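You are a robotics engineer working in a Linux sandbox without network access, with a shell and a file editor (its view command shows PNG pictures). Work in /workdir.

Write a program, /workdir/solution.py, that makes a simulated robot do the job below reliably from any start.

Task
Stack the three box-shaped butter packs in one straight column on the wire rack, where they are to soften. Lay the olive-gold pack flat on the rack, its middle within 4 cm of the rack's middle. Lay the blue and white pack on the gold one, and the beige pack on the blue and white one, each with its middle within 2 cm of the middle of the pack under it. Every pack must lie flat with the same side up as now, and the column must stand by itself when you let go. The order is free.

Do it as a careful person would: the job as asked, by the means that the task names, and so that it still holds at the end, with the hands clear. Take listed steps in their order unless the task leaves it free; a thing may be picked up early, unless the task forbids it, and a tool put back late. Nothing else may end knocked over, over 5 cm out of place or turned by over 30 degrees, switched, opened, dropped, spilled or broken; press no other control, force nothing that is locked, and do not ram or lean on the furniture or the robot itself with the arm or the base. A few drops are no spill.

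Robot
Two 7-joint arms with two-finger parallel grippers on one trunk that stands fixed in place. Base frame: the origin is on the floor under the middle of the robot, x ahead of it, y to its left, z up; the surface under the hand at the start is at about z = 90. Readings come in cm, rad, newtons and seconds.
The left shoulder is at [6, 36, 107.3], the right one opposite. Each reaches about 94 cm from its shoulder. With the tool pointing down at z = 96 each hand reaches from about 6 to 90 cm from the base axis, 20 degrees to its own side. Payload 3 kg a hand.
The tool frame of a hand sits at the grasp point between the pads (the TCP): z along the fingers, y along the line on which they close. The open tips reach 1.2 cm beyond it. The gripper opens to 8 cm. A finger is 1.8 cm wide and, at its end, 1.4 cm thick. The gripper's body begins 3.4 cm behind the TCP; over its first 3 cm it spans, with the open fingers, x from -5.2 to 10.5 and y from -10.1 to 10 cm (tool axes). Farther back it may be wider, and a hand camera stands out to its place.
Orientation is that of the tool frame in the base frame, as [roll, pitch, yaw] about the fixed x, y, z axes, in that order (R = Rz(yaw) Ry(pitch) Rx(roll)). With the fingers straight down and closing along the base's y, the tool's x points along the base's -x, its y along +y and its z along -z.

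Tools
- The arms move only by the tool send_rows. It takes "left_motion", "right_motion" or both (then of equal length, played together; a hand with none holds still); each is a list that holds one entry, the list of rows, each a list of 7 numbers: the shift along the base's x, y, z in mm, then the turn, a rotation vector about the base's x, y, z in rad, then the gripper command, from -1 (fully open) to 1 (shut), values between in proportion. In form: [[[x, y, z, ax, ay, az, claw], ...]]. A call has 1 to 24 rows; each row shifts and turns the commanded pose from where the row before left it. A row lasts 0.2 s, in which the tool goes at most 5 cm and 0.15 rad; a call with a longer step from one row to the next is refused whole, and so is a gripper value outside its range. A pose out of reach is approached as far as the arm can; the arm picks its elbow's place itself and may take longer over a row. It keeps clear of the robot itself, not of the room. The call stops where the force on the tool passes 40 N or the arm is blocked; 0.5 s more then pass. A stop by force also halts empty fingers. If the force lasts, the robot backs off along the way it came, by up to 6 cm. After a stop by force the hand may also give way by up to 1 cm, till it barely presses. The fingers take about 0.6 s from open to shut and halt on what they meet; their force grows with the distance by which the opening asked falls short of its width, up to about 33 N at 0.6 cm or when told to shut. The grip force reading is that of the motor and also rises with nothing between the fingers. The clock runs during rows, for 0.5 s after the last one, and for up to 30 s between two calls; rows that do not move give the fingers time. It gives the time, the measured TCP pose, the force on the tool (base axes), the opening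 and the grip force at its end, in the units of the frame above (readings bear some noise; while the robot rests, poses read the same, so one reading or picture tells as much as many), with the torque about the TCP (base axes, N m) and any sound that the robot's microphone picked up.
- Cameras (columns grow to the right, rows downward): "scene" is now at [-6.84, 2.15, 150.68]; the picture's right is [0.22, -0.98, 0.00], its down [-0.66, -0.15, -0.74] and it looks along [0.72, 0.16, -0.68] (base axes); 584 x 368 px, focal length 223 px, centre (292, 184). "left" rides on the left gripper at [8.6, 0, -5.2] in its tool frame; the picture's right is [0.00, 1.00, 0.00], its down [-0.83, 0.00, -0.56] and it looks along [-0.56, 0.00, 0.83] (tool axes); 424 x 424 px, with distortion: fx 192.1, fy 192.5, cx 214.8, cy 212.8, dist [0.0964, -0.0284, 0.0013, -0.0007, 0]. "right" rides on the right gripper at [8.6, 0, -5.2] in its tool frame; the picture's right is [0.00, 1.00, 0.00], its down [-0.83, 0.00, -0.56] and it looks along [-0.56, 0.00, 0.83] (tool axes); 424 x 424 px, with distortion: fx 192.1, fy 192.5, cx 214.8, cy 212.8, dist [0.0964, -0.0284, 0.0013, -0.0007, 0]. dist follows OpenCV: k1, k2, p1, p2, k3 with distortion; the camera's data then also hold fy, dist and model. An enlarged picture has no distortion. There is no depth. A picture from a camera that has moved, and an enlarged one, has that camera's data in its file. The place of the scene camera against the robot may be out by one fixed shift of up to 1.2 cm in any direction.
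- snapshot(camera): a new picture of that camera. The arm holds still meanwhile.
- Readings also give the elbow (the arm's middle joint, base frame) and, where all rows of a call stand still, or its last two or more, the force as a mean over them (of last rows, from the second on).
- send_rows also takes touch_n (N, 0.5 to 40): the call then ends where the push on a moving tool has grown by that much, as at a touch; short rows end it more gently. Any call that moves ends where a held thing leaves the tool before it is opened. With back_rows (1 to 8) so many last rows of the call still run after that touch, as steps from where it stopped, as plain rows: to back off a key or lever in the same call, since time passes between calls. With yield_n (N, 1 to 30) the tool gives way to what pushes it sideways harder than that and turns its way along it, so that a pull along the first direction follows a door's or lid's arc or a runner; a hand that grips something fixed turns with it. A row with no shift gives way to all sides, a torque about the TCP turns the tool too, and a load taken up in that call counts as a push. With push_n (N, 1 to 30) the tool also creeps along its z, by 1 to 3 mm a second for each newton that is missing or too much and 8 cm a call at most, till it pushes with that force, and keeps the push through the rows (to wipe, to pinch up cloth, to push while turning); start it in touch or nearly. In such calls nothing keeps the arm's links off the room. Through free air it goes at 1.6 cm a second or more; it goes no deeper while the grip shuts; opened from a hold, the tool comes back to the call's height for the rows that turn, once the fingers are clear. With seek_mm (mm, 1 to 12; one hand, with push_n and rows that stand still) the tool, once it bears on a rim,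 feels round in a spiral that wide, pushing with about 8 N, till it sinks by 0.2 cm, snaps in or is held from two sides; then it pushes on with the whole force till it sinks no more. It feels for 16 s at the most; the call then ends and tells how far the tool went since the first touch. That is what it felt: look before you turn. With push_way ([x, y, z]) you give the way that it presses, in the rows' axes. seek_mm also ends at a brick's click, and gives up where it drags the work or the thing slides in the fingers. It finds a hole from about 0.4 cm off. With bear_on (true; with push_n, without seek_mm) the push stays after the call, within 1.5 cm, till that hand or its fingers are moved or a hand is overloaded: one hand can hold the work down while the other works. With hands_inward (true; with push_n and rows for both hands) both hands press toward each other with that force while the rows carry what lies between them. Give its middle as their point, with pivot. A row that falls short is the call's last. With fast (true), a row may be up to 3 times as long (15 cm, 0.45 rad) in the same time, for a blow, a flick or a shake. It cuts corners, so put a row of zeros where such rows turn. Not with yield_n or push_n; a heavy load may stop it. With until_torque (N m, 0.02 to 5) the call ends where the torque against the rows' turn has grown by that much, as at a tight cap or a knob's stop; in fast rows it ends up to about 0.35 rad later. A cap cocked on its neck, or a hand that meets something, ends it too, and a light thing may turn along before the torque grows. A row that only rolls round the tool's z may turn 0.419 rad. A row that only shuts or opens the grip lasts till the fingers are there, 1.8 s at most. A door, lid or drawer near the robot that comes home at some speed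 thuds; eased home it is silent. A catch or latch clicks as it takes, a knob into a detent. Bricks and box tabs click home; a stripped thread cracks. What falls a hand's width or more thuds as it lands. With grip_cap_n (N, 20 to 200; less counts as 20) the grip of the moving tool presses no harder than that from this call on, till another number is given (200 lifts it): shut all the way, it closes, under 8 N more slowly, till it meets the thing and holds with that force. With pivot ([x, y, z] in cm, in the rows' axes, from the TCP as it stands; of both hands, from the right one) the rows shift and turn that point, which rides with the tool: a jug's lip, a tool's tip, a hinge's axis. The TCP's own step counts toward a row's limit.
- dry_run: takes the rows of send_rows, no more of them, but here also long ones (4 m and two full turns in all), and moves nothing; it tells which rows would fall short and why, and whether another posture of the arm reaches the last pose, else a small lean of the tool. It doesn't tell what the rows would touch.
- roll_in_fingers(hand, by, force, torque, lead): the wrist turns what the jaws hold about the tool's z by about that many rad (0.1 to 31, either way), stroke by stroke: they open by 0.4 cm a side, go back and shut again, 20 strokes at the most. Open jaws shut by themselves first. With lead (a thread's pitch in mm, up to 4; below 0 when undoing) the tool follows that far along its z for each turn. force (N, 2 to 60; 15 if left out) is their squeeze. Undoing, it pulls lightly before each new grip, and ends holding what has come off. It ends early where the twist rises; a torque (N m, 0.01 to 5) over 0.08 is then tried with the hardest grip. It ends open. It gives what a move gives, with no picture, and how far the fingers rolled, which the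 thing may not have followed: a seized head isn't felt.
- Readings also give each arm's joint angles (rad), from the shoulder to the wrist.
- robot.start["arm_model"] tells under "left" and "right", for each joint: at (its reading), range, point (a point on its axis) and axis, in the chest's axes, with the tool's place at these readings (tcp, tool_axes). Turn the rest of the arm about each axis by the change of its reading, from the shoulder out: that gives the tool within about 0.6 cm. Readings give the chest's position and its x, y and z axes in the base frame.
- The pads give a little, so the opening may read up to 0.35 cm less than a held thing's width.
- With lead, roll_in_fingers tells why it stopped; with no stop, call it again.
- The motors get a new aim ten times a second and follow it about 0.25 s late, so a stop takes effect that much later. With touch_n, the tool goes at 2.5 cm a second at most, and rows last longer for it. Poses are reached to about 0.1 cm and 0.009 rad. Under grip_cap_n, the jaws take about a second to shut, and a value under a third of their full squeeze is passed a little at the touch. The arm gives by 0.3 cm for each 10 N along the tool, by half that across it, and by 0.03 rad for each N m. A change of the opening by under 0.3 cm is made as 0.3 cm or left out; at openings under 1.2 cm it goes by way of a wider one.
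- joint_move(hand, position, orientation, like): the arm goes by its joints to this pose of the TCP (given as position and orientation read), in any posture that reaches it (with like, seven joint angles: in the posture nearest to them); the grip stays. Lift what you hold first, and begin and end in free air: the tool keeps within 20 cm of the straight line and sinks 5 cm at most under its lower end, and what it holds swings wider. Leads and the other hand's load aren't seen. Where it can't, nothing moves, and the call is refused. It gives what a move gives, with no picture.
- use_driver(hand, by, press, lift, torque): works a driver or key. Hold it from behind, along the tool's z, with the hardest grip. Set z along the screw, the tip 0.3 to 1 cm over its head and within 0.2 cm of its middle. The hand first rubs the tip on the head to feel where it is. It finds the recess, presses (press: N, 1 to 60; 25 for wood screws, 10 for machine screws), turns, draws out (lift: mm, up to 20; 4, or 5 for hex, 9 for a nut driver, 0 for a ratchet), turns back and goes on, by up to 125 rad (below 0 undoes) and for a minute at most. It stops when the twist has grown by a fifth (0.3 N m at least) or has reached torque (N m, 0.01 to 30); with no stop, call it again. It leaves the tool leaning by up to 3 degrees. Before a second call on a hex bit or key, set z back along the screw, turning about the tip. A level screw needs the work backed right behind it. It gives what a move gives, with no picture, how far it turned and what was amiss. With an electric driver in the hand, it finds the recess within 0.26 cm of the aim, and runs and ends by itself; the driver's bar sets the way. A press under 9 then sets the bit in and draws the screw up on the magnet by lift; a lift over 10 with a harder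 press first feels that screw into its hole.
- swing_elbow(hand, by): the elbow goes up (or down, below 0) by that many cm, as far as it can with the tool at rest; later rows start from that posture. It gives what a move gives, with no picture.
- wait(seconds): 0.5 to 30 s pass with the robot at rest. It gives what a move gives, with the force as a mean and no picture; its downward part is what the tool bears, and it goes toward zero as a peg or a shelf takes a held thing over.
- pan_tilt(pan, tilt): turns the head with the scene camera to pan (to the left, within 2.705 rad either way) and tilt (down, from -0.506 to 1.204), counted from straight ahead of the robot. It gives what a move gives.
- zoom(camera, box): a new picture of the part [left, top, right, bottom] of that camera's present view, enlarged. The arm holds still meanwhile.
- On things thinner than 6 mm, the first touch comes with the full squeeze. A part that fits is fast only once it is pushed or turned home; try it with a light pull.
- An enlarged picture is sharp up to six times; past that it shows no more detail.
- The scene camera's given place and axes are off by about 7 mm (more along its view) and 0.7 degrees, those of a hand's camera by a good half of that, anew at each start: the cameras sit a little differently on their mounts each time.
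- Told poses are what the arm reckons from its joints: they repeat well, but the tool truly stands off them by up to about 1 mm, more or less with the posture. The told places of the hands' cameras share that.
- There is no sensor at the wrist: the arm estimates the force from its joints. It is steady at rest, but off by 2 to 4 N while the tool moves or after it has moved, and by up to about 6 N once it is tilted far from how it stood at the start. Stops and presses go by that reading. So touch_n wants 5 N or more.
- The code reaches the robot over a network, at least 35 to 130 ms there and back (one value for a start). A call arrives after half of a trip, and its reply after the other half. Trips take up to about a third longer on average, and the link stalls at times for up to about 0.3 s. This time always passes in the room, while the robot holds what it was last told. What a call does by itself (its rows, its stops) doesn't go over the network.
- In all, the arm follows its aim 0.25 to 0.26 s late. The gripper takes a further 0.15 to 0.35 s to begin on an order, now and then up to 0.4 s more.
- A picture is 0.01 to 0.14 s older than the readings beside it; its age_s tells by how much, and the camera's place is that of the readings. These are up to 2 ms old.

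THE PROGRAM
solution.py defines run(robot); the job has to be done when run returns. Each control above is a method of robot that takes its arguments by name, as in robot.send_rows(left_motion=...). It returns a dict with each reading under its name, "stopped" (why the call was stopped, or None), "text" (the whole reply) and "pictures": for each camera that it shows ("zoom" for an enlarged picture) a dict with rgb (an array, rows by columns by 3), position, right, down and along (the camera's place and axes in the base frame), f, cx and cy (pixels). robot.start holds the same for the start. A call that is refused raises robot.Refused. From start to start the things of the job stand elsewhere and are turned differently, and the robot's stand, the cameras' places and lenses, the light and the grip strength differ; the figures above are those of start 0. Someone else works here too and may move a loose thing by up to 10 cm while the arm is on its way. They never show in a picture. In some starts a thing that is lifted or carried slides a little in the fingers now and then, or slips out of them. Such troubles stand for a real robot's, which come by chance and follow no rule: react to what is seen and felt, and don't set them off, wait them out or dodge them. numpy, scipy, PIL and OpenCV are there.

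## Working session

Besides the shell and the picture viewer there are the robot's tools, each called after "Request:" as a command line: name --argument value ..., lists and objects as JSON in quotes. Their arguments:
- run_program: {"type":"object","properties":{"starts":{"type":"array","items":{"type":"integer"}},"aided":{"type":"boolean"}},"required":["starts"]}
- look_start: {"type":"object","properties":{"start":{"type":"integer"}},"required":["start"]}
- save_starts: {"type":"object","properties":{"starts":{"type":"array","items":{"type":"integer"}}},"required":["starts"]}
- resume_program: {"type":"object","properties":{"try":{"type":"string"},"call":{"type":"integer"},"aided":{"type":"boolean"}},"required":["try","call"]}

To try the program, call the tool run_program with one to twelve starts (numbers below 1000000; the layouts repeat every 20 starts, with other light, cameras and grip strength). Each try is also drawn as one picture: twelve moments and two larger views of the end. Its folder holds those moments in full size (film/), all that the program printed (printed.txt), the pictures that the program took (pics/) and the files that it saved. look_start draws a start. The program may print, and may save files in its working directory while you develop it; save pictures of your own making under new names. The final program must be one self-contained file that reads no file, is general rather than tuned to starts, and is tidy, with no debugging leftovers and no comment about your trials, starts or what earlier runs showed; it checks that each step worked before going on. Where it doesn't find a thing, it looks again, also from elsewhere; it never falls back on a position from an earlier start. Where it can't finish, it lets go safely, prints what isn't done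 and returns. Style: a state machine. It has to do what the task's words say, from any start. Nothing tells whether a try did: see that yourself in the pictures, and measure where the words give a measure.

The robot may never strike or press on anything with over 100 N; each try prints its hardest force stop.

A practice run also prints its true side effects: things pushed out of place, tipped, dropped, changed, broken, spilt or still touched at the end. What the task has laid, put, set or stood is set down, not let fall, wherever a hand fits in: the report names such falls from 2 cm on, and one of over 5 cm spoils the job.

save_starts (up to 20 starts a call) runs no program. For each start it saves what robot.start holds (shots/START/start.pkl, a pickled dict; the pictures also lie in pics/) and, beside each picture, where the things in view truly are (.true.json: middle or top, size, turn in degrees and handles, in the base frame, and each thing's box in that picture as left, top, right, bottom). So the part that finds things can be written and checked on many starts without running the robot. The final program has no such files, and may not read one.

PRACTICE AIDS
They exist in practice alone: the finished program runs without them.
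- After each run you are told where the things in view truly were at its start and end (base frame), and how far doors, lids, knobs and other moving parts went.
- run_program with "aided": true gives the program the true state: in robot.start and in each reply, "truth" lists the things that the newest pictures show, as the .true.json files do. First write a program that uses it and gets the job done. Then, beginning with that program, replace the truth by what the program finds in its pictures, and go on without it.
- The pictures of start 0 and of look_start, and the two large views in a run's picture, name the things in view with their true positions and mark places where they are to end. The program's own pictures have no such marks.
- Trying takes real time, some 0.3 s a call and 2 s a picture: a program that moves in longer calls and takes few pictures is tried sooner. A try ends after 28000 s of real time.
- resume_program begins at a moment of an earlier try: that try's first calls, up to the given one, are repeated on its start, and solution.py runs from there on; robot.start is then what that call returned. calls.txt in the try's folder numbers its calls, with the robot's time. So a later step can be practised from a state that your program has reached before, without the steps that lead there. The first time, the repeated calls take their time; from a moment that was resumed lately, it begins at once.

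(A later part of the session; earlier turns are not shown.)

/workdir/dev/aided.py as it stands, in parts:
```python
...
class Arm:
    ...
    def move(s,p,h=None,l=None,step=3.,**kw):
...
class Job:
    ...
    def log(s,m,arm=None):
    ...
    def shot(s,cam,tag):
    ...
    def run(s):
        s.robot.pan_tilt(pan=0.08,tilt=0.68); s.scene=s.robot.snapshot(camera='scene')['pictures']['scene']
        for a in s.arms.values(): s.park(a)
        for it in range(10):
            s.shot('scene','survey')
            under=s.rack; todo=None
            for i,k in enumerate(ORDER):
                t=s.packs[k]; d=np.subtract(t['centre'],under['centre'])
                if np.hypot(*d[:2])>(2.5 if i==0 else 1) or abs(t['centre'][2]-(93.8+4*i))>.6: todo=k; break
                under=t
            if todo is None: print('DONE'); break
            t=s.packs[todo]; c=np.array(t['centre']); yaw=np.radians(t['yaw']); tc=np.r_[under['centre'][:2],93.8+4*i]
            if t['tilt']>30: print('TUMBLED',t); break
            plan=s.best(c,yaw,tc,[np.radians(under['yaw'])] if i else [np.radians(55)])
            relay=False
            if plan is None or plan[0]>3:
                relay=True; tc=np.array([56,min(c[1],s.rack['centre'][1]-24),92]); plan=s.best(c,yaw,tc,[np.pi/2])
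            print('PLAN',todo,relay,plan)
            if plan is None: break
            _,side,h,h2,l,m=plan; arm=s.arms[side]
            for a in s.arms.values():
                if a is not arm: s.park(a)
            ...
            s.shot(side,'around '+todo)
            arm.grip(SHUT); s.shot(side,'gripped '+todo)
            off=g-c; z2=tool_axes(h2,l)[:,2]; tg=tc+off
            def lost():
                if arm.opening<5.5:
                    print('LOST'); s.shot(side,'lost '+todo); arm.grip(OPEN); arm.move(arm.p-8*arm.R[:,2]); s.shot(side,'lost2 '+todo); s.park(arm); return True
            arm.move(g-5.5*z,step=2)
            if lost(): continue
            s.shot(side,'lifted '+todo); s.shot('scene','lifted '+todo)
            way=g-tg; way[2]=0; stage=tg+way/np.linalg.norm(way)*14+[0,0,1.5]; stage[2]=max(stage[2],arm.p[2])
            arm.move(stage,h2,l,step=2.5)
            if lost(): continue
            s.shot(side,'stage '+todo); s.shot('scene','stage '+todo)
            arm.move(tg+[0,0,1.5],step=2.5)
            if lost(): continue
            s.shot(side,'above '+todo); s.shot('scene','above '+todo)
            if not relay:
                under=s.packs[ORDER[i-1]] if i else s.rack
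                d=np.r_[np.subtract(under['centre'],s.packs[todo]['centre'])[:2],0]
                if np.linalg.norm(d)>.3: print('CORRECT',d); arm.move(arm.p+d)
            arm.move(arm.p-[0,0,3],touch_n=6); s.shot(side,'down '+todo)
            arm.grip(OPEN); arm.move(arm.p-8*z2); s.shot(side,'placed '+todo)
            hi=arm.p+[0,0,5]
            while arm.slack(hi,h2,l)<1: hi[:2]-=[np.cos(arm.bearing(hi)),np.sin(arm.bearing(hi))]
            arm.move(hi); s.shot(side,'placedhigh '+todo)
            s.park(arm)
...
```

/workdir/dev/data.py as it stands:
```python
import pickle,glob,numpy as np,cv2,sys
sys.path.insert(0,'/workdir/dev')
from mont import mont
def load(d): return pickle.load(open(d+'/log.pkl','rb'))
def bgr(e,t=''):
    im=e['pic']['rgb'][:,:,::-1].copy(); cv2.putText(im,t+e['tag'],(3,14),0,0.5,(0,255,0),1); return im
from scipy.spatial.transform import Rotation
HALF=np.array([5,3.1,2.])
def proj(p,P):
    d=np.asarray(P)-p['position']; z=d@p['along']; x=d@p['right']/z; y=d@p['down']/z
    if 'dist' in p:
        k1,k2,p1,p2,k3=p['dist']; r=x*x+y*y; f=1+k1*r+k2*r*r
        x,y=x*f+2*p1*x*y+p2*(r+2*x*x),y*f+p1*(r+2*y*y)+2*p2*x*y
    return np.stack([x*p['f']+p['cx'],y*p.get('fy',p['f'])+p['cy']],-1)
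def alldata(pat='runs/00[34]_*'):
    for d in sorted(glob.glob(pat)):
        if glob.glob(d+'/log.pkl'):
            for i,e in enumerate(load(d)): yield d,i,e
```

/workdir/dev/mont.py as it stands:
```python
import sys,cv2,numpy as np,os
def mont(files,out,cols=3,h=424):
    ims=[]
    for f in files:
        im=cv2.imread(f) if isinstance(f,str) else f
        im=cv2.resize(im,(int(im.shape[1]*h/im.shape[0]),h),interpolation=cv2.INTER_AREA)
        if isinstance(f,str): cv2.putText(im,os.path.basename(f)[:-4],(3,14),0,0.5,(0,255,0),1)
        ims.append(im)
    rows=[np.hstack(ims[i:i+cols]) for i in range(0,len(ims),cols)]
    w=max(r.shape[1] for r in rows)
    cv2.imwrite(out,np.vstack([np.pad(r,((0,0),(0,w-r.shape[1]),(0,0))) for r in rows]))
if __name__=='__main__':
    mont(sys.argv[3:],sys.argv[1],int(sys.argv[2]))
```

View /workdir/dev/a.png

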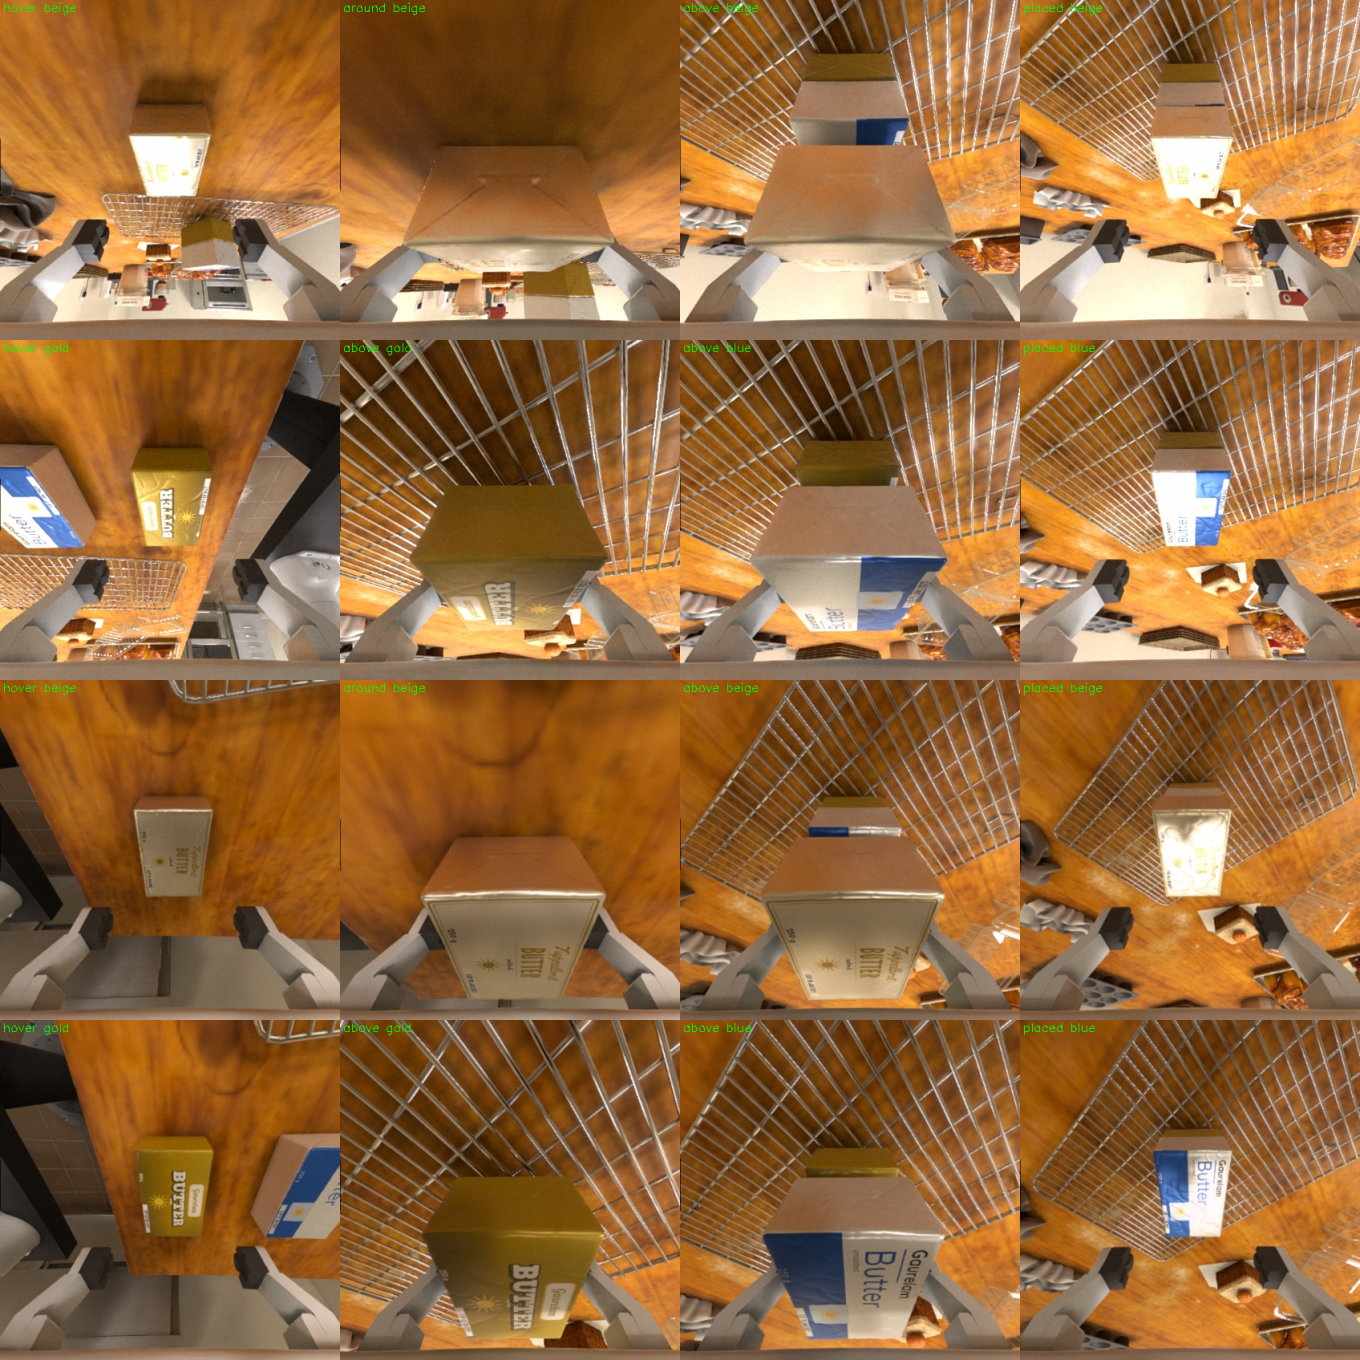

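```bash
cd /workdir; python3 dev/col.py
```

```text
[[ -0.58  -1.83 135.  ]
 [ -0.52  -1.68 138.  ]
 [ -0.48  -1.62 159.  ]
 [ -0.45  -1.57 173.  ]
 [ -0.45  -1.56 176.  ]]
[[ -0.57  -1.94  75.  ]
 [ -0.55  -1.84  95.  ]
 [ -0.5   -1.62 147.  ]
 [ -0.47  -1.47 183.  ]
 [ -0.39  -1.43 197.  ]]
```

View /workdir/dev/a.png

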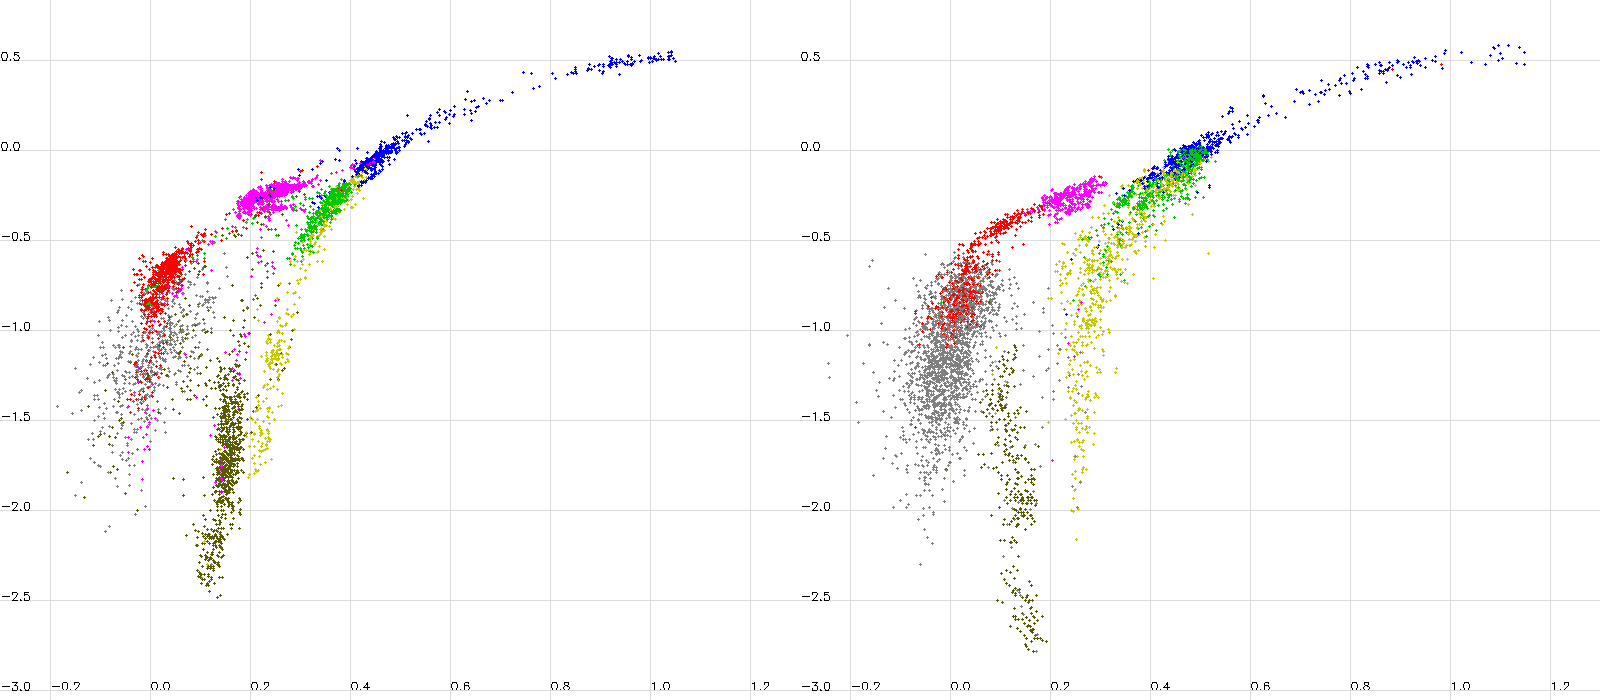

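```bash
cd /workdir; mkdir -p src; cat > src/a_head.py <<'E'
"""Stack the gold, the blue and white, and the beige butter pack on the wire rack.

The head camera finds the packs and the rack; the hand cameras measure a pack before it
is gripped, in the fingers, and against the pack below. A state machine (Job) always works
on the lowest pack that is out of place, so a pack that was moved, slipped or came to lie
badly is simply found and handled again. Lengths are in cm and angles in rad.
"""
import itertools
from dataclasses import dataclass

import cv2
import numpy as np
from scipy.spatial.transform import Rotation

ORDER = ("gold", "blue", "beige")
TABLE_Z = 90.0
PACK_HALF = np.array([5.0, 3.1, 2.0])
RACK_HALF = np.array([20.0, 13.0, 0.9])
UP = np.array([0.0, 0.0, 1.0])
DEG = np.pi / 180


# ------------------------------------------------------------------------------ geometry

def wrap(angle, period=2 * np.pi):
    return (angle + period / 2) % period - period / 2


def unit(vector):
    return vector / max(np.linalg.norm(vector), 1e-9)


def turn_z(angle):
    c, s = np.cos(angle), np.sin(angle)
    return np.array([[c, -s, 0], [s, c, 0], [0, 0, 1]])


def turn_y(angle):
    c, s = np.cos(angle), np.sin(angle)
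    return np.array([[c, 0, s], [0, 1, 0], [-s, 0, c]])


def angle_between(axes_a, axes_b):
    return np.arccos(np.clip((np.sum(axes_a * axes_b) - 1) / 2, -1, 1))


def grid(*values):
    return np.array(list(itertools.product(*values)), float)


@dataclass
class Pose:
    """A place, and the frame's axes as columns. A pack's x is its length, its z its label."""
    centre: np.ndarray
    axes: np.ndarray

    @staticmethod
    def flat(x, y, z, yaw):
        return Pose(np.array([x, y, z], float), turn_z(yaw))

    @property
    def yaw(self):
        return np.arctan2(self.axes[1, 0] - self.axes[0, 1], self.axes[0, 0] + self.axes[1, 1])

    @property
    def tilt(self):
        return np.arccos(np.clip(self.axes[2, 2], -1, 1))

    def __matmul__(self, other):
        return Pose(self.to_outer(other.centre), self.axes @ other.axes)

    def inverse(self):
        return Pose(-self.axes.T @ self.centre, self.axes.T)

    def shifted(self, shift):
        return Pose(self.centre + shift, self.axes)

    def to_outer(self, points):
        return points @ self.axes.T + self.centre

    def to_inner(self, points):
        return (points - self.centre) @ self.axes

    def apart(self, other):
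        """The horizontal distance between the two middles."""
        return np.linalg.norm((self.centre - other.centre)[:2])
E
cat > src/b_vision.py <<'E'


# -------------------------------------------------------------------------------- vision

# A colour is (log of green over red, counted from the table's wood; blue over green).
# For each pack: the ranges of both on its label and on its plain faces.
COLOURS = {
    "gold": (((0.17, 0.60), (0.00, 0.62)), ((0.08, 0.32), (0.00, 0.36))),
    "blue": (((0.36, 2.00), (0.84, 3.00)), ((0.16, 0.38), (0.66, 0.92))),
    "beige": (((0.26, 0.56), (0.52, 0.95)), ((-0.03, 0.19), (0.42, 0.72))),
}
UNSEEN = 0.45  # what a hidden part of a model scores: less than a match, more than a miss


def pack_model():
    """Sample points on a pack: per face, and per half edge with the two faces it joins."""
    faces, normals, edges, ways, joins = [], [], [], [], []
    for axis, sign in itertools.product(range(3), (-1, 1)):
        spots = grid([-0.8, -0.3, 0.3, 0.8], [-0.8, -0.3, 0.3, 0.8])
        faces.append(np.insert(spots, axis, sign, axis=1) * PACK_HALF)
        normals.append(sign * np.eye(3)[axis])
    for a, b in itertools.combinations(range(6), 2):
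        way = np.cross(normals[a], normals[b])
        for half in (-1, 1) if way.any() else ():
            along = half * np.linspace(0.08, 0.88, 5)[:, None]
            edges.append((normals[a] + normals[b] + along * way) * PACK_HALF)
            joins.append((a, b))
    return np.array(faces), np.array(normals), np.array(edges), np.array(joins)


FACES, NORMALS, EDGES, JOINS = pack_model()
LABEL_FACE = 5
FACE_AREAS = PACK_HALF.prod() / (np.abs(NORMALS) @ PACK_HALF)


def within(values, bounds, soft):
    return np.clip(0.5 + np.minimum(values - bounds[0], bounds[1] - values) / soft, 0, 1)


def disc(size):
    return cv2.getStructuringElement(cv2.MORPH_ELLIPSE, (size, size))


class View:
    """One picture, freed of distortion, with the maps that models are matched against."""

    def __init__(self, picture, shift=np.zeros(3)):
        self.place = np.array(picture["position"]) + shift
        self.axes = np.array([picture["right"], picture["down"], picture["along"]])
        self.focal = np.array([picture["f"], picture.get("fy", picture["f"])])
        self.middle = np.array([picture["cx"], picture["cy"]])
        rgb = np.ascontiguousarray(picture["rgb"])
        self.depth = np.full(rgb.shape[:2], 1e3, np.float32)
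        if "dist" in picture:
            matrix = np.vstack([np.c_[np.diag(self.focal), self.middle], UP])
            lens = np.array(picture["dist"], float)
            rgb = cv2.undistort(rgb, matrix, lens)
            self.depth[cv2.undistort(np.full_like(rgb[..., 0], 255), matrix, lens) < 255] = 0
        rows, columns = np.indices(rgb.shape[:2])
        self.rays = np.dstack([(np.dstack([columns, rows]) - self.middle) / self.focal,
                               np.ones(rgb.shape[:2])]) @ self.axes
        self.scale = self.focal[0] * np.clip(-self.axes[2, 2], 0.55, 1) / (self.place[2] - TABLE_Z)
        self._make_maps(rgb.astype(np.float32))

    def _make_maps(self, rgb):
        red, green, blue = cv2.split(cv2.GaussianBlur(rgb, (0, 0), 0.8) + 8)
        hue, pale = np.log(green / red), blue / green
        wood = (red > 50) & (red < 250) & (blue < 0.33 * red) & (hue < -0.33)
        hue -= np.clip(np.median(hue[wood]), -0.62, -0.42) if wood.sum() > 500 else -0.5
        wire = disc(2 * int(np.clip(0.28 * self.scale + 0.5, 2, 5)) + 1)
        self.wires = cv2.morphologyEx(blue / red, cv2.MORPH_TOPHAT, wire)
        self.hue = cv2.morphologyEx(hue, cv2.MORPH_OPEN, wire)
        self.pale = cv2.morphologyEx(pale, cv2.MORPH_OPEN, wire)
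        light = cv2.morphologyEx(np.log(red + green), cv2.MORPH_OPEN, wire)
        self.glare = within(cv2.morphologyEx(green, cv2.MORPH_OPEN, wire), (225, 999), 40) \
            * within(self.pale, (0.5, 1.08), 0.1)
        self.contrast = np.dstack([4 * np.minimum(self.hue, 0.6), 2 * np.minimum(self.pale, 1.1), light])

    def colour_maps(self, name):
        """How well each pixel suits the pack's label, and its plain faces."""
        label, plain = (within(self.hue, hues, 0.08) * within(self.pale, pales, 0.12)
                        for hues, pales in COLOURS[name])
        return np.maximum(label, 0.8 * self.glare), plain

    def project(self, points):
        seen = ((points - self.place) @ self.axes.T).astype(np.float32)
        depth = np.maximum(seen[..., 2], 0.5)
        return seen[..., :2] / depth[..., None] * self.focal + self.middle, depth

    def on_level(self, rays, z):
        return self.place + rays * ((z - self.place[2]) / np.minimum(rays[..., 2], -1e-3))[..., None]

    def depth_behind(self, blocks):
        """The depth from which on each pixel is hidden by one of the (pose, half size) blocks."""
        depth = self.depth
        for pose, half in blocks:
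            start, ways = pose.to_inner(self.place), self.rays @ pose.axes + 1e-9
            a, b = (-half - start) / ways, (half - start) / ways
            enter, leave = np.minimum(a, b).max(-1), np.maximum(a, b).min(-1)
            depth = np.where((enter < leave) & (enter > 0), np.minimum(depth, enter), depth)
        return cv2.erode(depth.astype(np.float32), disc(5))


def sample(image, pixels):
    flat = pixels.astype(np.float32).reshape(len(pixels), -1, 2)
    values = cv2.remap(image, flat, None, cv2.INTER_LINEAR, borderMode=cv2.BORDER_CONSTANT)
    return values.reshape(pixels.shape[:-1] + image.shape[2:])


def placed(points, centres, axes):
    """The points of a model under each of many poses."""
    moved = points.reshape(-1, 3) @ axes.transpose(0, 2, 1) + centres[:, None]
    return moved.reshape((len(centres),) + points.shape)


class PackMatch:
    """Scores poses of one pack in one view by the colours of its faces and by its edges."""

    def __init__(self, view, name, blocks=()):
        self.view, self.depth = view, view.depth_behind(blocks)
        self.label, self.plain = view.colour_maps(name)

    def __call__(self, centres, axes, width=1.5, unseen=UNSEEN):
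        """Gives the scores (0 to 1) and the share of the pack that is not hidden."""
        view = self.view
        eye = np.einsum("ni,nij->nj", view.place - centres, axes)
        to_eye = eye[:, None] - NORMALS * PACK_HALF
        facing = (to_eye * NORMALS).sum(-1) / np.linalg.norm(to_eye, axis=-1)

        pixels, depth = view.project(placed(FACES, centres, axes))
        suits = sample(self.plain, pixels)
        suits[:, LABEL_FACE] = sample(self.label, pixels[:, LABEL_FACE])
        weight = (np.maximum(facing, 0) * FACE_AREAS)[..., None] * np.ones_like(suits)
        shown = weight * (sample(self.depth, pixels) > depth)
        colour = self._mean(suits, shown, weight, unseen)

        pixels, depth = view.project(placed(EDGES, centres, axes))
        way = pixels[:, :, -1:] - pixels[:, :, :1]
        length = np.linalg.norm(way, axis=-1) + 1e-3
        across = width * way[..., ::-1] * (1, -1) / length[..., None]
        step = sample(view.contrast, pixels + across) - sample(view.contrast, pixels - across)
        free = np.minimum(sample(self.depth, pixels + across), sample(self.depth, pixels - across)) > depth
        step = (step * free[..., None]).sum(2) / np.maximum(free.sum(2), 1)[..., None]
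        strength = np.linalg.norm(step, axis=-1, keepdims=True)
        weight = np.sqrt(length) * (facing[:, JOINS].max(-1) > 0.03)[..., None]
        shown = weight * free.mean(2, keepdims=True)
        edges = self._mean(strength / (strength + 0.3), shown, weight, unseen)
        return 0.35 * colour + 0.65 * edges, shown.sum((1, 2)) / (weight.sum((1, 2)) + 1e-6)

    @staticmethod
    def _mean(values, shown, weight, unseen):
        total, seen = weight.sum((1, 2)) + 1e-6, shown.sum((1, 2)) + 1e-6
        found = (values * shown).sum((1, 2))
        return found / seen if unseen is None else (found + unseen * (total - seen)) / total


class RackMatch:
    """Scores poses of the rack: wire along its rim and inside it, none around it."""

    def __init__(self, view, blocks=()):
        self.view, self.depth = view, view.depth_behind(blocks)
        self.wire = np.clip((view.wires - 0.03) / 0.12, 0, 1)
        self.mesh = cv2.morphologyEx(self.wire, cv2.MORPH_CLOSE, disc(9))
        steps = np.linspace(-0.92, 0.92, 24)
        rim = np.vstack([grid(steps, [-1, 1], [1]), grid([-1, 1], steps, [1])])
        outward = np.where(np.abs(rim) == 1, rim, 0) * (1, 1, 0)
        inside = grid(np.linspace(-0.9, 0.9, 12), np.linspace(-0.9, 0.9, 8), [1])
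        self.points = np.array([rim * RACK_HALF - 0.2 * outward, inside * RACK_HALF,
                                rim * RACK_HALF + 1.3 * outward])

    def __call__(self, centres, axes, width=1.5, unseen=UNSEEN):
        pixels, depth = self.view.project(placed(self.points, centres, axes))
        wire = cv2.GaussianBlur(self.wire, (0, 0), width / 2)
        suits = np.stack([np.minimum(1.5 * sample(wire, pixels[:, 0]), 1), sample(self.mesh, pixels[:, 1]),
                          1 - sample(self.mesh, pixels[:, 2])], axis=1)
        shown = sample(self.depth, pixels) > depth
        return PackMatch._mean(suits, shown, np.ones_like(suits), unseen), shown.mean((1, 2))


@dataclass
class Fit:
    pose: Pose
    score: float  # of the whole model, to compare fits by
    quality: float  # of the part that shows
    shown: float


def fit(match, seeds, spread, frame=np.eye(3), stiffness=0.0, rounds=14):
    """An annealed random search round the seed poses.

    `spread` is how far it looks along and about the axes of `frame`; `stiffness` is what
    each of these six steps costs, squared.
    """
    rng = np.random.default_rng(0)
    spread = np.array(spread, float)
    starts = np.array([seed.centre for seed in seeds]), np.array([seed.axes for seed in seeds])

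    def poses(seed, steps):
        turns = Rotation.from_rotvec(steps[:, 3:] @ frame.T).as_matrix()
        return starts[0][seed] + steps[:, :3] @ frame.T, turns @ starts[1][seed]

    seed = np.arange(max(1500, len(seeds))) % len(seeds)
    steps = rng.normal(size=(len(seed), 6)) * spread * 0.6
    steps[:len(seeds)] = 0
    pixels_per_cm = match.view.focal[0] / np.linalg.norm(starts[0][0] - match.view.place)
    coarse = np.clip(0.3 * pixels_per_cm * spread[:3].max(), 3, 8)
    for progress in np.linspace(0, 1, rounds):
        scores = match(*poses(seed, steps), width=coarse * (1.5 / coarse) ** progress)[0]
        scores -= (stiffness * steps ** 2).sum(1)
        best = np.argsort(-scores)[:round(40 - 32 * progress)]
        parents = np.resize(best, 320)
        noise = rng.normal(size=(320, 6)) * spread * 0.35 * 0.06 ** progress * rng.random((320, 1))
        noise[:len(best)] = 0
        seed, steps, score = seed[parents], steps[parents] + noise, scores[best[0]]
    centres, axes = poses(seed[:1], steps[:1])
    quality, shown = match(centres, axes, width=2.5, unseen=None)
    return Fit(Pose(centres[0], axes[0]), score, quality[0], shown[0])


def scatter(view, likelihood, z, rests=(np.eye(3),), count=2500):
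    """Seed poses at the height z, wherever the picture makes the thing likely."""
    rng = np.random.default_rng(0)
    spots = view.on_level(view.rays, z)
    near = (np.linalg.norm(spots[..., :2], axis=-1) < 115) & (view.rays[..., 2] < 0)
    odds = (likelihood * near).ravel().astype(float) + 1e-9
    chosen = spots.reshape(-1, 3)[rng.choice(odds.size, count, p=odds / odds.sum())]
    return [Pose(spot, turn_z(rng.uniform(0, 2 * np.pi)) @ rests[i % len(rests)])
            for i, spot in enumerate(chosen)]
E
cat > dev/t_scene.py <<'E'
from data import *
import time
exec(open('src/a_head.py').read()+open('src/b_vision.py').read())
def tp(t): return Pose.flat(*t['centre'],np.radians(t['yaw']))
for d,i,e in alldata():
    if e['tag']!='survey': continue
    t0=time.time(); v=View(e['pic']); out=f'{d[5:]} {i:2d}'
    blocks=[]
    for k in ORDER[::-1]:
        T=tp(e['packs'][k])
        m=PackMatch(v,k,blocks); f=fit(m,scatter(v,cv2.blur(m.label+m.plain,(15,15))**4,T.centre[2]),[1.5,1.5,0,0,0,.3])
        blocks.append((f.pose,PACK_HALF))
        dd=f.pose.centre-T.centre
        out+=f' |{k[:2]} {dd[0]:4.1f} {dd[1]:4.1f} {wrap(f.pose.yaw-T.yaw,np.pi)/DEG:3.0f} q{f.quality:.2f} s{f.shown:.1f}'
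    T=tp(e['rack']); m=RackMatch(v,blocks); f=fit(m,scatter(v,cv2.blur(m.mesh,(61,61))**4,90.9),[4,4,0,0,0,.3]); dd=f.pose.centre-T.centre
    out+=f' |rack {dd[0]:4.1f} {dd[1]:4.1f} {wrap(f.pose.yaw-T.yaw,np.pi)/DEG:3.0f} q{f.quality:.2f}'
    print(out,f'{time.time()-t0:.1f}s')
E
python3 dev/t_scene.py
```

```text
003_start0  0 |be  1.3  0.2  -2 q0.81 s1.0 |bl  1.2  0.2  -1 q0.86 s1.0 |go  1.1  0.3  -2 q0.79 s1.0 |rack  1.2  0.4  -1 q0.90 1.3s
003_start0 14 |be  1.1  0.3   3 q0.77 s1.0 |bl  1.2  0.2  -1 q0.87 s1.0 |go  1.7  0.6  -2 q0.76 s1.0 |rack  1.3  0.4  -1 q0.91 1.2s
003_start0 28 |be  1.4  0.2  -2 q0.73 s1.0 |bl  1.8  0.4  -1 q0.83 s1.0 |go  1.9  0.4  -1 q0.75 s0.5 |rack  1.3  0.4  -1 q0.91 1.2s
003_start0 31 |be  1.5 53.7 -73 q0.65 s1.0 |bl  1.8  0.3  -1 q0.82 s1.0 |go  1.9  0.4  -1 q0.75 s0.5 |rack  1.3  0.4  -1 q0.90 1.2s
003_start7  0 |be -0.8  0.8   1 q0.81 s1.0 |bl -0.7  0.8   0 q0.86 s1.0 |go -0.8  0.8  -0 q0.77 s1.0 |rack -1.1  0.8  -0 q0.90 1.3s
003_start7 14 |be  5.0 55.9 -72 q0.65 s1.0 |bl -0.7  0.8   0 q0.87 s1.0 |go -0.9  0.9   1 q0.72 s1.0 |rack -1.3  0.8  -0 q0.90 1.2s
003_start7 28 |be -0.7  0.8  -0 q0.77 s1.0 |bl -0.9  1.0   1 q0.80 s1.0 |go -0.8  0.9   1 q0.74 s0.5 |rack -1.3  0.8  -0 q0.90 1.1s
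003_start7 42 |be -0.8  0.8  -1 q0.82 s1.0 |bl -0.8  1.0  -0 q0.81 s1.0 |go -0.8  0.9   5 q0.70 s0.5 |rack -1.3  0.8  -0 q0.90 1.1s
003_start7 56 |be -0.6  1.0   0 q0.80 s1.0 |bl -1.4 32.6 -27 q0.58 s1.0 |go  3.6 37.4 -89 q0.60 s0.2 |rack -1.1  0.8  -0 q0.90 1.2s
004_start1  0 |be -0.2  0.2  -1 q0.77 s1.0 |bl  0.2  0.2  -0 q0.83 s1.0 |go  0.5  0.2  -1 q0.77 s1.0 |rack  0.4 -0.6  -0 q0.82 1.2s
004_start1  7 |be -0.1  0.2  -1 q0.76 s1.0 |bl  0.2  0.2  -0 q0.83 s1.0 |go  0.5  0.3  -0 q0.78 s1.0 |rack  0.2 -0.6  -0 q0.81 1.1s
004_start1 14 |be -0.2  0.2  -1 q0.76 s1.0 |bl  0.2  0.2  -0 q0.83 s1.0 |go  0.5  0.3  -1 q0.77 s1.0 |rack  0.4 -0.6  -0 q0.81 1.1s
004_start1 23 |be -0.2  0.2  -1 q0.78 s1.0 |bl  0.2  0.2  -0 q0.83 s1.0 |go  0.5  0.3   1 q0.78 s1.0 |rack  0.4 -0.6  -0 q0.81 1.2s
004_start1 37 |be -0.6  0.1  -9 q0.73 s1.0 |bl  0.2  0.3  -0 q0.84 s1.0 |go  0.4 -0.1   0 q0.75 s1.0 |rack  0.4 -0.6  -0 q0.80 1.1s
004_start1 51 |be -0.2  0.2  -1 q0.70 s1.0 |bl  0.2 -0.1  -0 q0.83 s1.0 |go  0.4 -0.0  -0 q0.76 s0.5 |rack  0.3  0.2   0 q0.81 1.1s
004_start1 65 |be  0.1 -0.2  -1 q0.77 s1.0 |bl 48.6 -15.1  39 q0.70 s0.4 |go  9.0 33.5 -28 q0.50 s1.0 |rack  0.4 -0.6  -0 q0.79 1.2s
004_start2  0 |be -0.8 -1.1   1 q0.78 s1.0 |bl -0.4 -1.2   1 q0.87 s1.0 |go -0.0 -1.3   0 q0.76 s1.0 |rack -0.8 -1.2   0 q0.76 1.2s
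004_start2  9 |be -0.8 -1.0   0 q0.78 s1.0 |bl -0.4 -1.2   1 q0.87 s1.0 |go -0.0 -1.3   0 q0.75 s1.0 |rack -0.8 -1.2   0 q0.76 1.2s
004_start2 23 |be -0.8 -1.0   1 q0.79 s1.0 |bl -0.4 -1.2   1 q0.87 s1.0 |go -0.9 -1.5  -1 q0.70 s1.0 |rack -0.8 -1.2   1 q0.77 1.1s
004_start2 30 |be -0.8 -1.1   1 q0.78 s1.0 |bl -0.4 -1.1   0 q0.88 s1.0 |go -0.8 -1.4   0 q0.71 s1.0 |rack -0.8 -1.3   1 q0.76 1.2s
004_start2 44 |be  4.6 53.0 -70 q0.66 s1.0 |bl -1.0 -1.5   1 q0.81 s1.0 |go -0.8 -1.4   1 q0.72 s0.5 |rack -0.8 -1.2   0 q0.77 1.2s
004_start2 47 |be -1.1 54.4 -72 q0.64 s1.0 |bl -1.0 -1.4  -1 q0.80 s1.0 |go -0.9 -2.0   9 q0.65 s0.5 |rack -0.8 -1.1   0 q0.77 1.2s
004_start2 61 |be 25.5 54.6 -68 q0.65 s1.0 |bl -0.9 -1.5   1 q0.80 s1.0 |go -0.7 -1.4   0 q0.73 s0.5 |rack -0.8 -1.3  -0 q0.78 1.2s
004_start2 75 |be -0.9 -1.5   0 q0.75 s1.0 |bl 36.9 -17.6  10 q0.69 s0.5 |go -0.8 -1.5   1 q0.58 s0.9 |rack -0.7 -1.2  -0 q0.82 1.1s
004_start3  0 |be -0.1  0.3  -0 q0.81 s1.0 |bl -0.3  0.2   0 q0.87 s1.0 |go -0.4  0.2   0 q0.78 s1.0 |rack -1.0  0.3  -0 q0.93 1.2s
004_start3  9 |be -0.1  0.3  -0 q0.81 s1.0 |bl -0.3  0.1   1 q0.82 s1.0 |go -0.4  0.3   2 q0.75 s1.0 |rack -1.0  0.3  -0 q0.92 1.1s
004_start3 23 |be -0.1  0.3   0 q0.81 s1.0 |bl -0.3  0.2   0 q0.88 s1.0 |go -0.5  0.4   1 q0.74 s1.0 |rack -1.0  0.3  -0 q0.92 1.2s
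004_start3 37 |be  4.8 55.6 -72 q0.66 s1.0 |bl -0.6  0.5   1 q0.84 s1.0 |go -0.7 36.9 -26 q0.57 s0.8 |rack -1.0  0.3  -0 q0.91 1.1s
004_start3 51 |be -0.5  0.6   1 q0.79 s1.0 |bl -5.6 33.6 -23 q0.62 s0.7 |go  1.2 35.5 -26 q0.49 s0.5 |rack -1.0  0.3  -0 q0.91 1.1s
004_start4  0 |be -0.8 -0.1  -1 q0.77 s1.0 |bl -0.6 -0.0  -1 q0.80 s1.0 |go -0.5 -0.1  -2 q0.81 s1.0 |rack -1.0 -0.2   0 q0.83 1.1s
004_start4 14 |be -0.8 -0.0  -1 q0.77 s1.0 |bl -0.6 -0.1  -1 q0.82 s1.0 |go -0.7 -0.0   0 q0.73 s1.0 |rack -1.0 -0.2   0 q0.85 1.1s
004_start4 28 |be -13.9 56.3  30 q0.59 s0.8 |bl -0.6 -0.1   1 q0.78 s1.0 |go -0.6 -0.2   0 q0.75 s0.5 |rack -1.0 -0.2   0 q0.86 1.2s
004_start4 42 |be -0.7 -0.1  -1 q0.78 s1.0 |bl -0.6 -0.1   1 q0.78 s1.0 |go  4.8 28.0 -30 q0.53 s1.0 |rack -1.0 -0.2   0 q0.84 1.1s
004_start4 56 |be -0.6 -0.1   0 q0.78 s1.0 |bl -0.4 -0.0   0 q0.78 s0.5 |go -0.6 -0.1  -0 q0.75 s0.5 |rack -1.0 -0.2   0 q0.90 1.2s
004_start5  0 |be  0.6  0.2  -1 q0.83 s1.0 |bl  0.5  0.2  -1 q0.88 s1.0 |go  0.3  0.2   0 q0.76 s1.0 |rack  0.0  0.4  -0 q0.94 1.2s
004_start5 14 |be  0.6  0.2  -1 q0.82 s1.0 |bl  0.5  0.2  -1 q0.88 s1.0 |go  0.5  0.4  -1 q0.70 s1.0 |rack -0.0  0.5  -0 q0.93 1.1s
004_start5 17 |be  0.6  0.2  -2 q0.77 s1.0 |bl  0.5  0.1   0 q0.84 s1.0 |go  0.5  0.4  -0 q0.70 s1.0 |rack -0.1  0.5  -0 q0.93 1.1s
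004_start5 31 |be  0.6  0.2  -1 q0.72 s1.0 |bl  0.6  0.5   0 q0.80 s1.0 |go  0.6  0.4  -0 q0.73 s0.5 |rack -0.0  0.5  -0 q0.93 1.1s
004_start5 45 |be  0.8  0.5  -0 q0.79 s1.0 |bl -4.2 29.7 -28 q0.57 s1.0 |go -1.4 37.3 -23 q0.55 s0.3 |rack  0.1  0.5  -0 q0.90 1.0s
004_start6  0 |be  2.0  0.3   1 q0.80 s1.0 |bl  1.8  0.3   1 q0.86 s1.0 |go  1.5  0.3   0 q0.75 s1.0 |rack  1.3  0.3  -0 q0.88 1.1s
004_start6 14 |be  2.0  0.3   1 q0.80 s1.0 |bl  1.8  0.3  -0 q0.87 s1.0 |go  1.8  0.5   0 q0.72 s1.0 |rack  1.4  0.3  -0 q0.88 1.2s
004_start6 21 |be  2.0  0.3   1 q0.79 s1.0 |bl  1.8  0.4  -0 q0.86 s1.0 |go  1.8  0.5   0 q0.73 s1.0 |rack  1.4  0.3  -0 q0.88 1.2s
004_start6 35 |be  2.1  0.3  -0 q0.71 s1.0 |bl  1.7  0.4  -0 q0.82 s1.0 |go  5.3 36.5 -26 q0.60 s0.7 |rack  1.4  0.3  -0 q0.87 1.1s
004_start6 42 |be  2.1  0.3  -1 q0.72 s1.0 |bl  2.7 -0.2 -24 q0.65 s1.0 |go  1.8  0.5  -1 q0.71 s0.7 |rack  1.3  0.3  -0 q0.89 1.1s
004_start6 49 |be -9.8 56.5 -61 q0.61 s0.9 |bl  1.7  0.4  -0 q0.82 s1.0 |go  1.8  0.5  -1 q0.76 s0.5 |rack  1.4  0.3  -0 q0.89 1.2s
004_start6 63 |be  1.9  0.5  -0 q0.78 s1.0 |bl -4.0 28.6 -25 q0.58 s0.9 |go  5.4 36.3 -24 q0.77 s0.2 |rack  1.3  0.3  -0 q0.87 1.1s
004_start8  0 |be  3.7  1.6   0 q0.80 s1.0 |bl  2.9  1.6   0 q0.89 s1.0 |go  2.3  1.7   1 q0.78 s1.0 |rack  1.9  1.9   0 q0.91 1.2s
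004_start8  7 |be  3.7  1.6   0 q0.80 s1.0 |bl  2.9  1.6   0 q0.89 s1.0 |go  2.4  1.4  -1 q0.73 s1.0 |rack  1.9  1.9   0 q0.91 1.1s
004_start8 21 |be  3.7  1.6   0 q0.80 s1.0 |bl  2.9  1.6   0 q0.89 s1.0 |go  2.9  2.4   1 q0.74 s1.0 |rack  1.9  1.8  -1 q0.90 1.1s
004_start8 35 |be  3.7  1.7   0 q0.77 s1.0 |bl  3.0  2.5  -0 q0.83 s1.0 |go  4.4 33.3 -24 q0.52 s0.6 |rack -0.8  1.6   1 q0.73 1.2s
004_start8 49 |be  3.2  2.6  -0 q0.81 s1.0 |bl 46.3  4.3  38 q0.62 s0.5 |go  4.4 33.3 -24 q0.52 s0.6 |rack  1.9  1.9  -1 q0.88 1.1s
004_start9  0 |be  0.0  0.0  -2 q0.81 s1.0 |bl -0.0  0.0  -1 q0.86 s1.0 |go -0.1  0.0  -1 q0.77 s1.0 |rack -0.2  0.2  -1 q0.96 1.1s
004_start9 14 |be  0.1  0.0  -2 q0.80 s1.0 |bl -0.1  0.0  -1 q0.87 s1.0 |go  0.2  0.1  -0 q0.71 s1.0 |rack -0.4  0.2  -1 q0.96 1.1s
004_start9 28 |be  7.0 55.9 -70 q0.66 s1.0 |bl  0.2  0.1   0 q0.81 s1.0 |go  0.2  0.2  -1 q0.74 s0.5 |rack -0.2  0.3  -0 q0.94 1.1s
004_start9 42 |be  0.4  0.1  -0 q0.80 s1.0 |bl 43.0  0.1  42 q0.63 s0.4 |go  0.2  0.2  -1 q0.59 s0.9 |rack -0.4  0.2  -1 q0.95 1.1s
```

```bash
cd /workdir; python3 - <<'E'
s=open('dev/aided.py').read()
s=s.replace("LOG=[]","LOG=[]\n_f=open('log.txt','w')\nimport builtins\ndef print(*a): builtins.print(*a,file=_f,flush=True)")
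s=s.replace("s.shot(side,'lifted '+todo); s.shot('scene','lifted '+todo)","pass")
s=s.replace("s.shot(side,'stage '+todo); s.shot('scene','stage '+todo)","pass")
s=s.replace("s.shot(side,'above '+todo); s.shot('scene','above '+todo)","s.shot(side,'above '+todo)\n            if i==0: s.shot('scene','above '+todo)")
s=s.replace("; s.shot(side,'down '+todo)","").replace("; s.shot(side,'placedhigh '+todo)","").replace("s.shot(side,'lost '+todo); ","")
s=s.replace("stage=tg+way/np.linalg.norm(way)*14+[0,0,1.5]","stage=tg+way/np.linalg.norm(way)*12+[0,0,3.3]")
s=s.replace("            arm.move(tg+[0,0,1.5],step=2.5)\n","            arm.move(tg+[0,0,3.3],step=2.5)\n            if lost(): continue\n            arm.move(tg+[0,0,1.5],step=2.5)\n")
s=s.replace("range(10)","range(12)").replace("[np.radians(55)])","[np.radians(int(s.robot.start['left_position'][0]*100)%5*10+50)])")
open('dev/aided.py','w').write(s)
E
cp dev/aided.py solution.py
cat > dev/README <<'E'
src/*.py are concatenated into solution.py; dev/events.py <rundirs> lists troubles in aided runs
E
```

```text
(no output)
```

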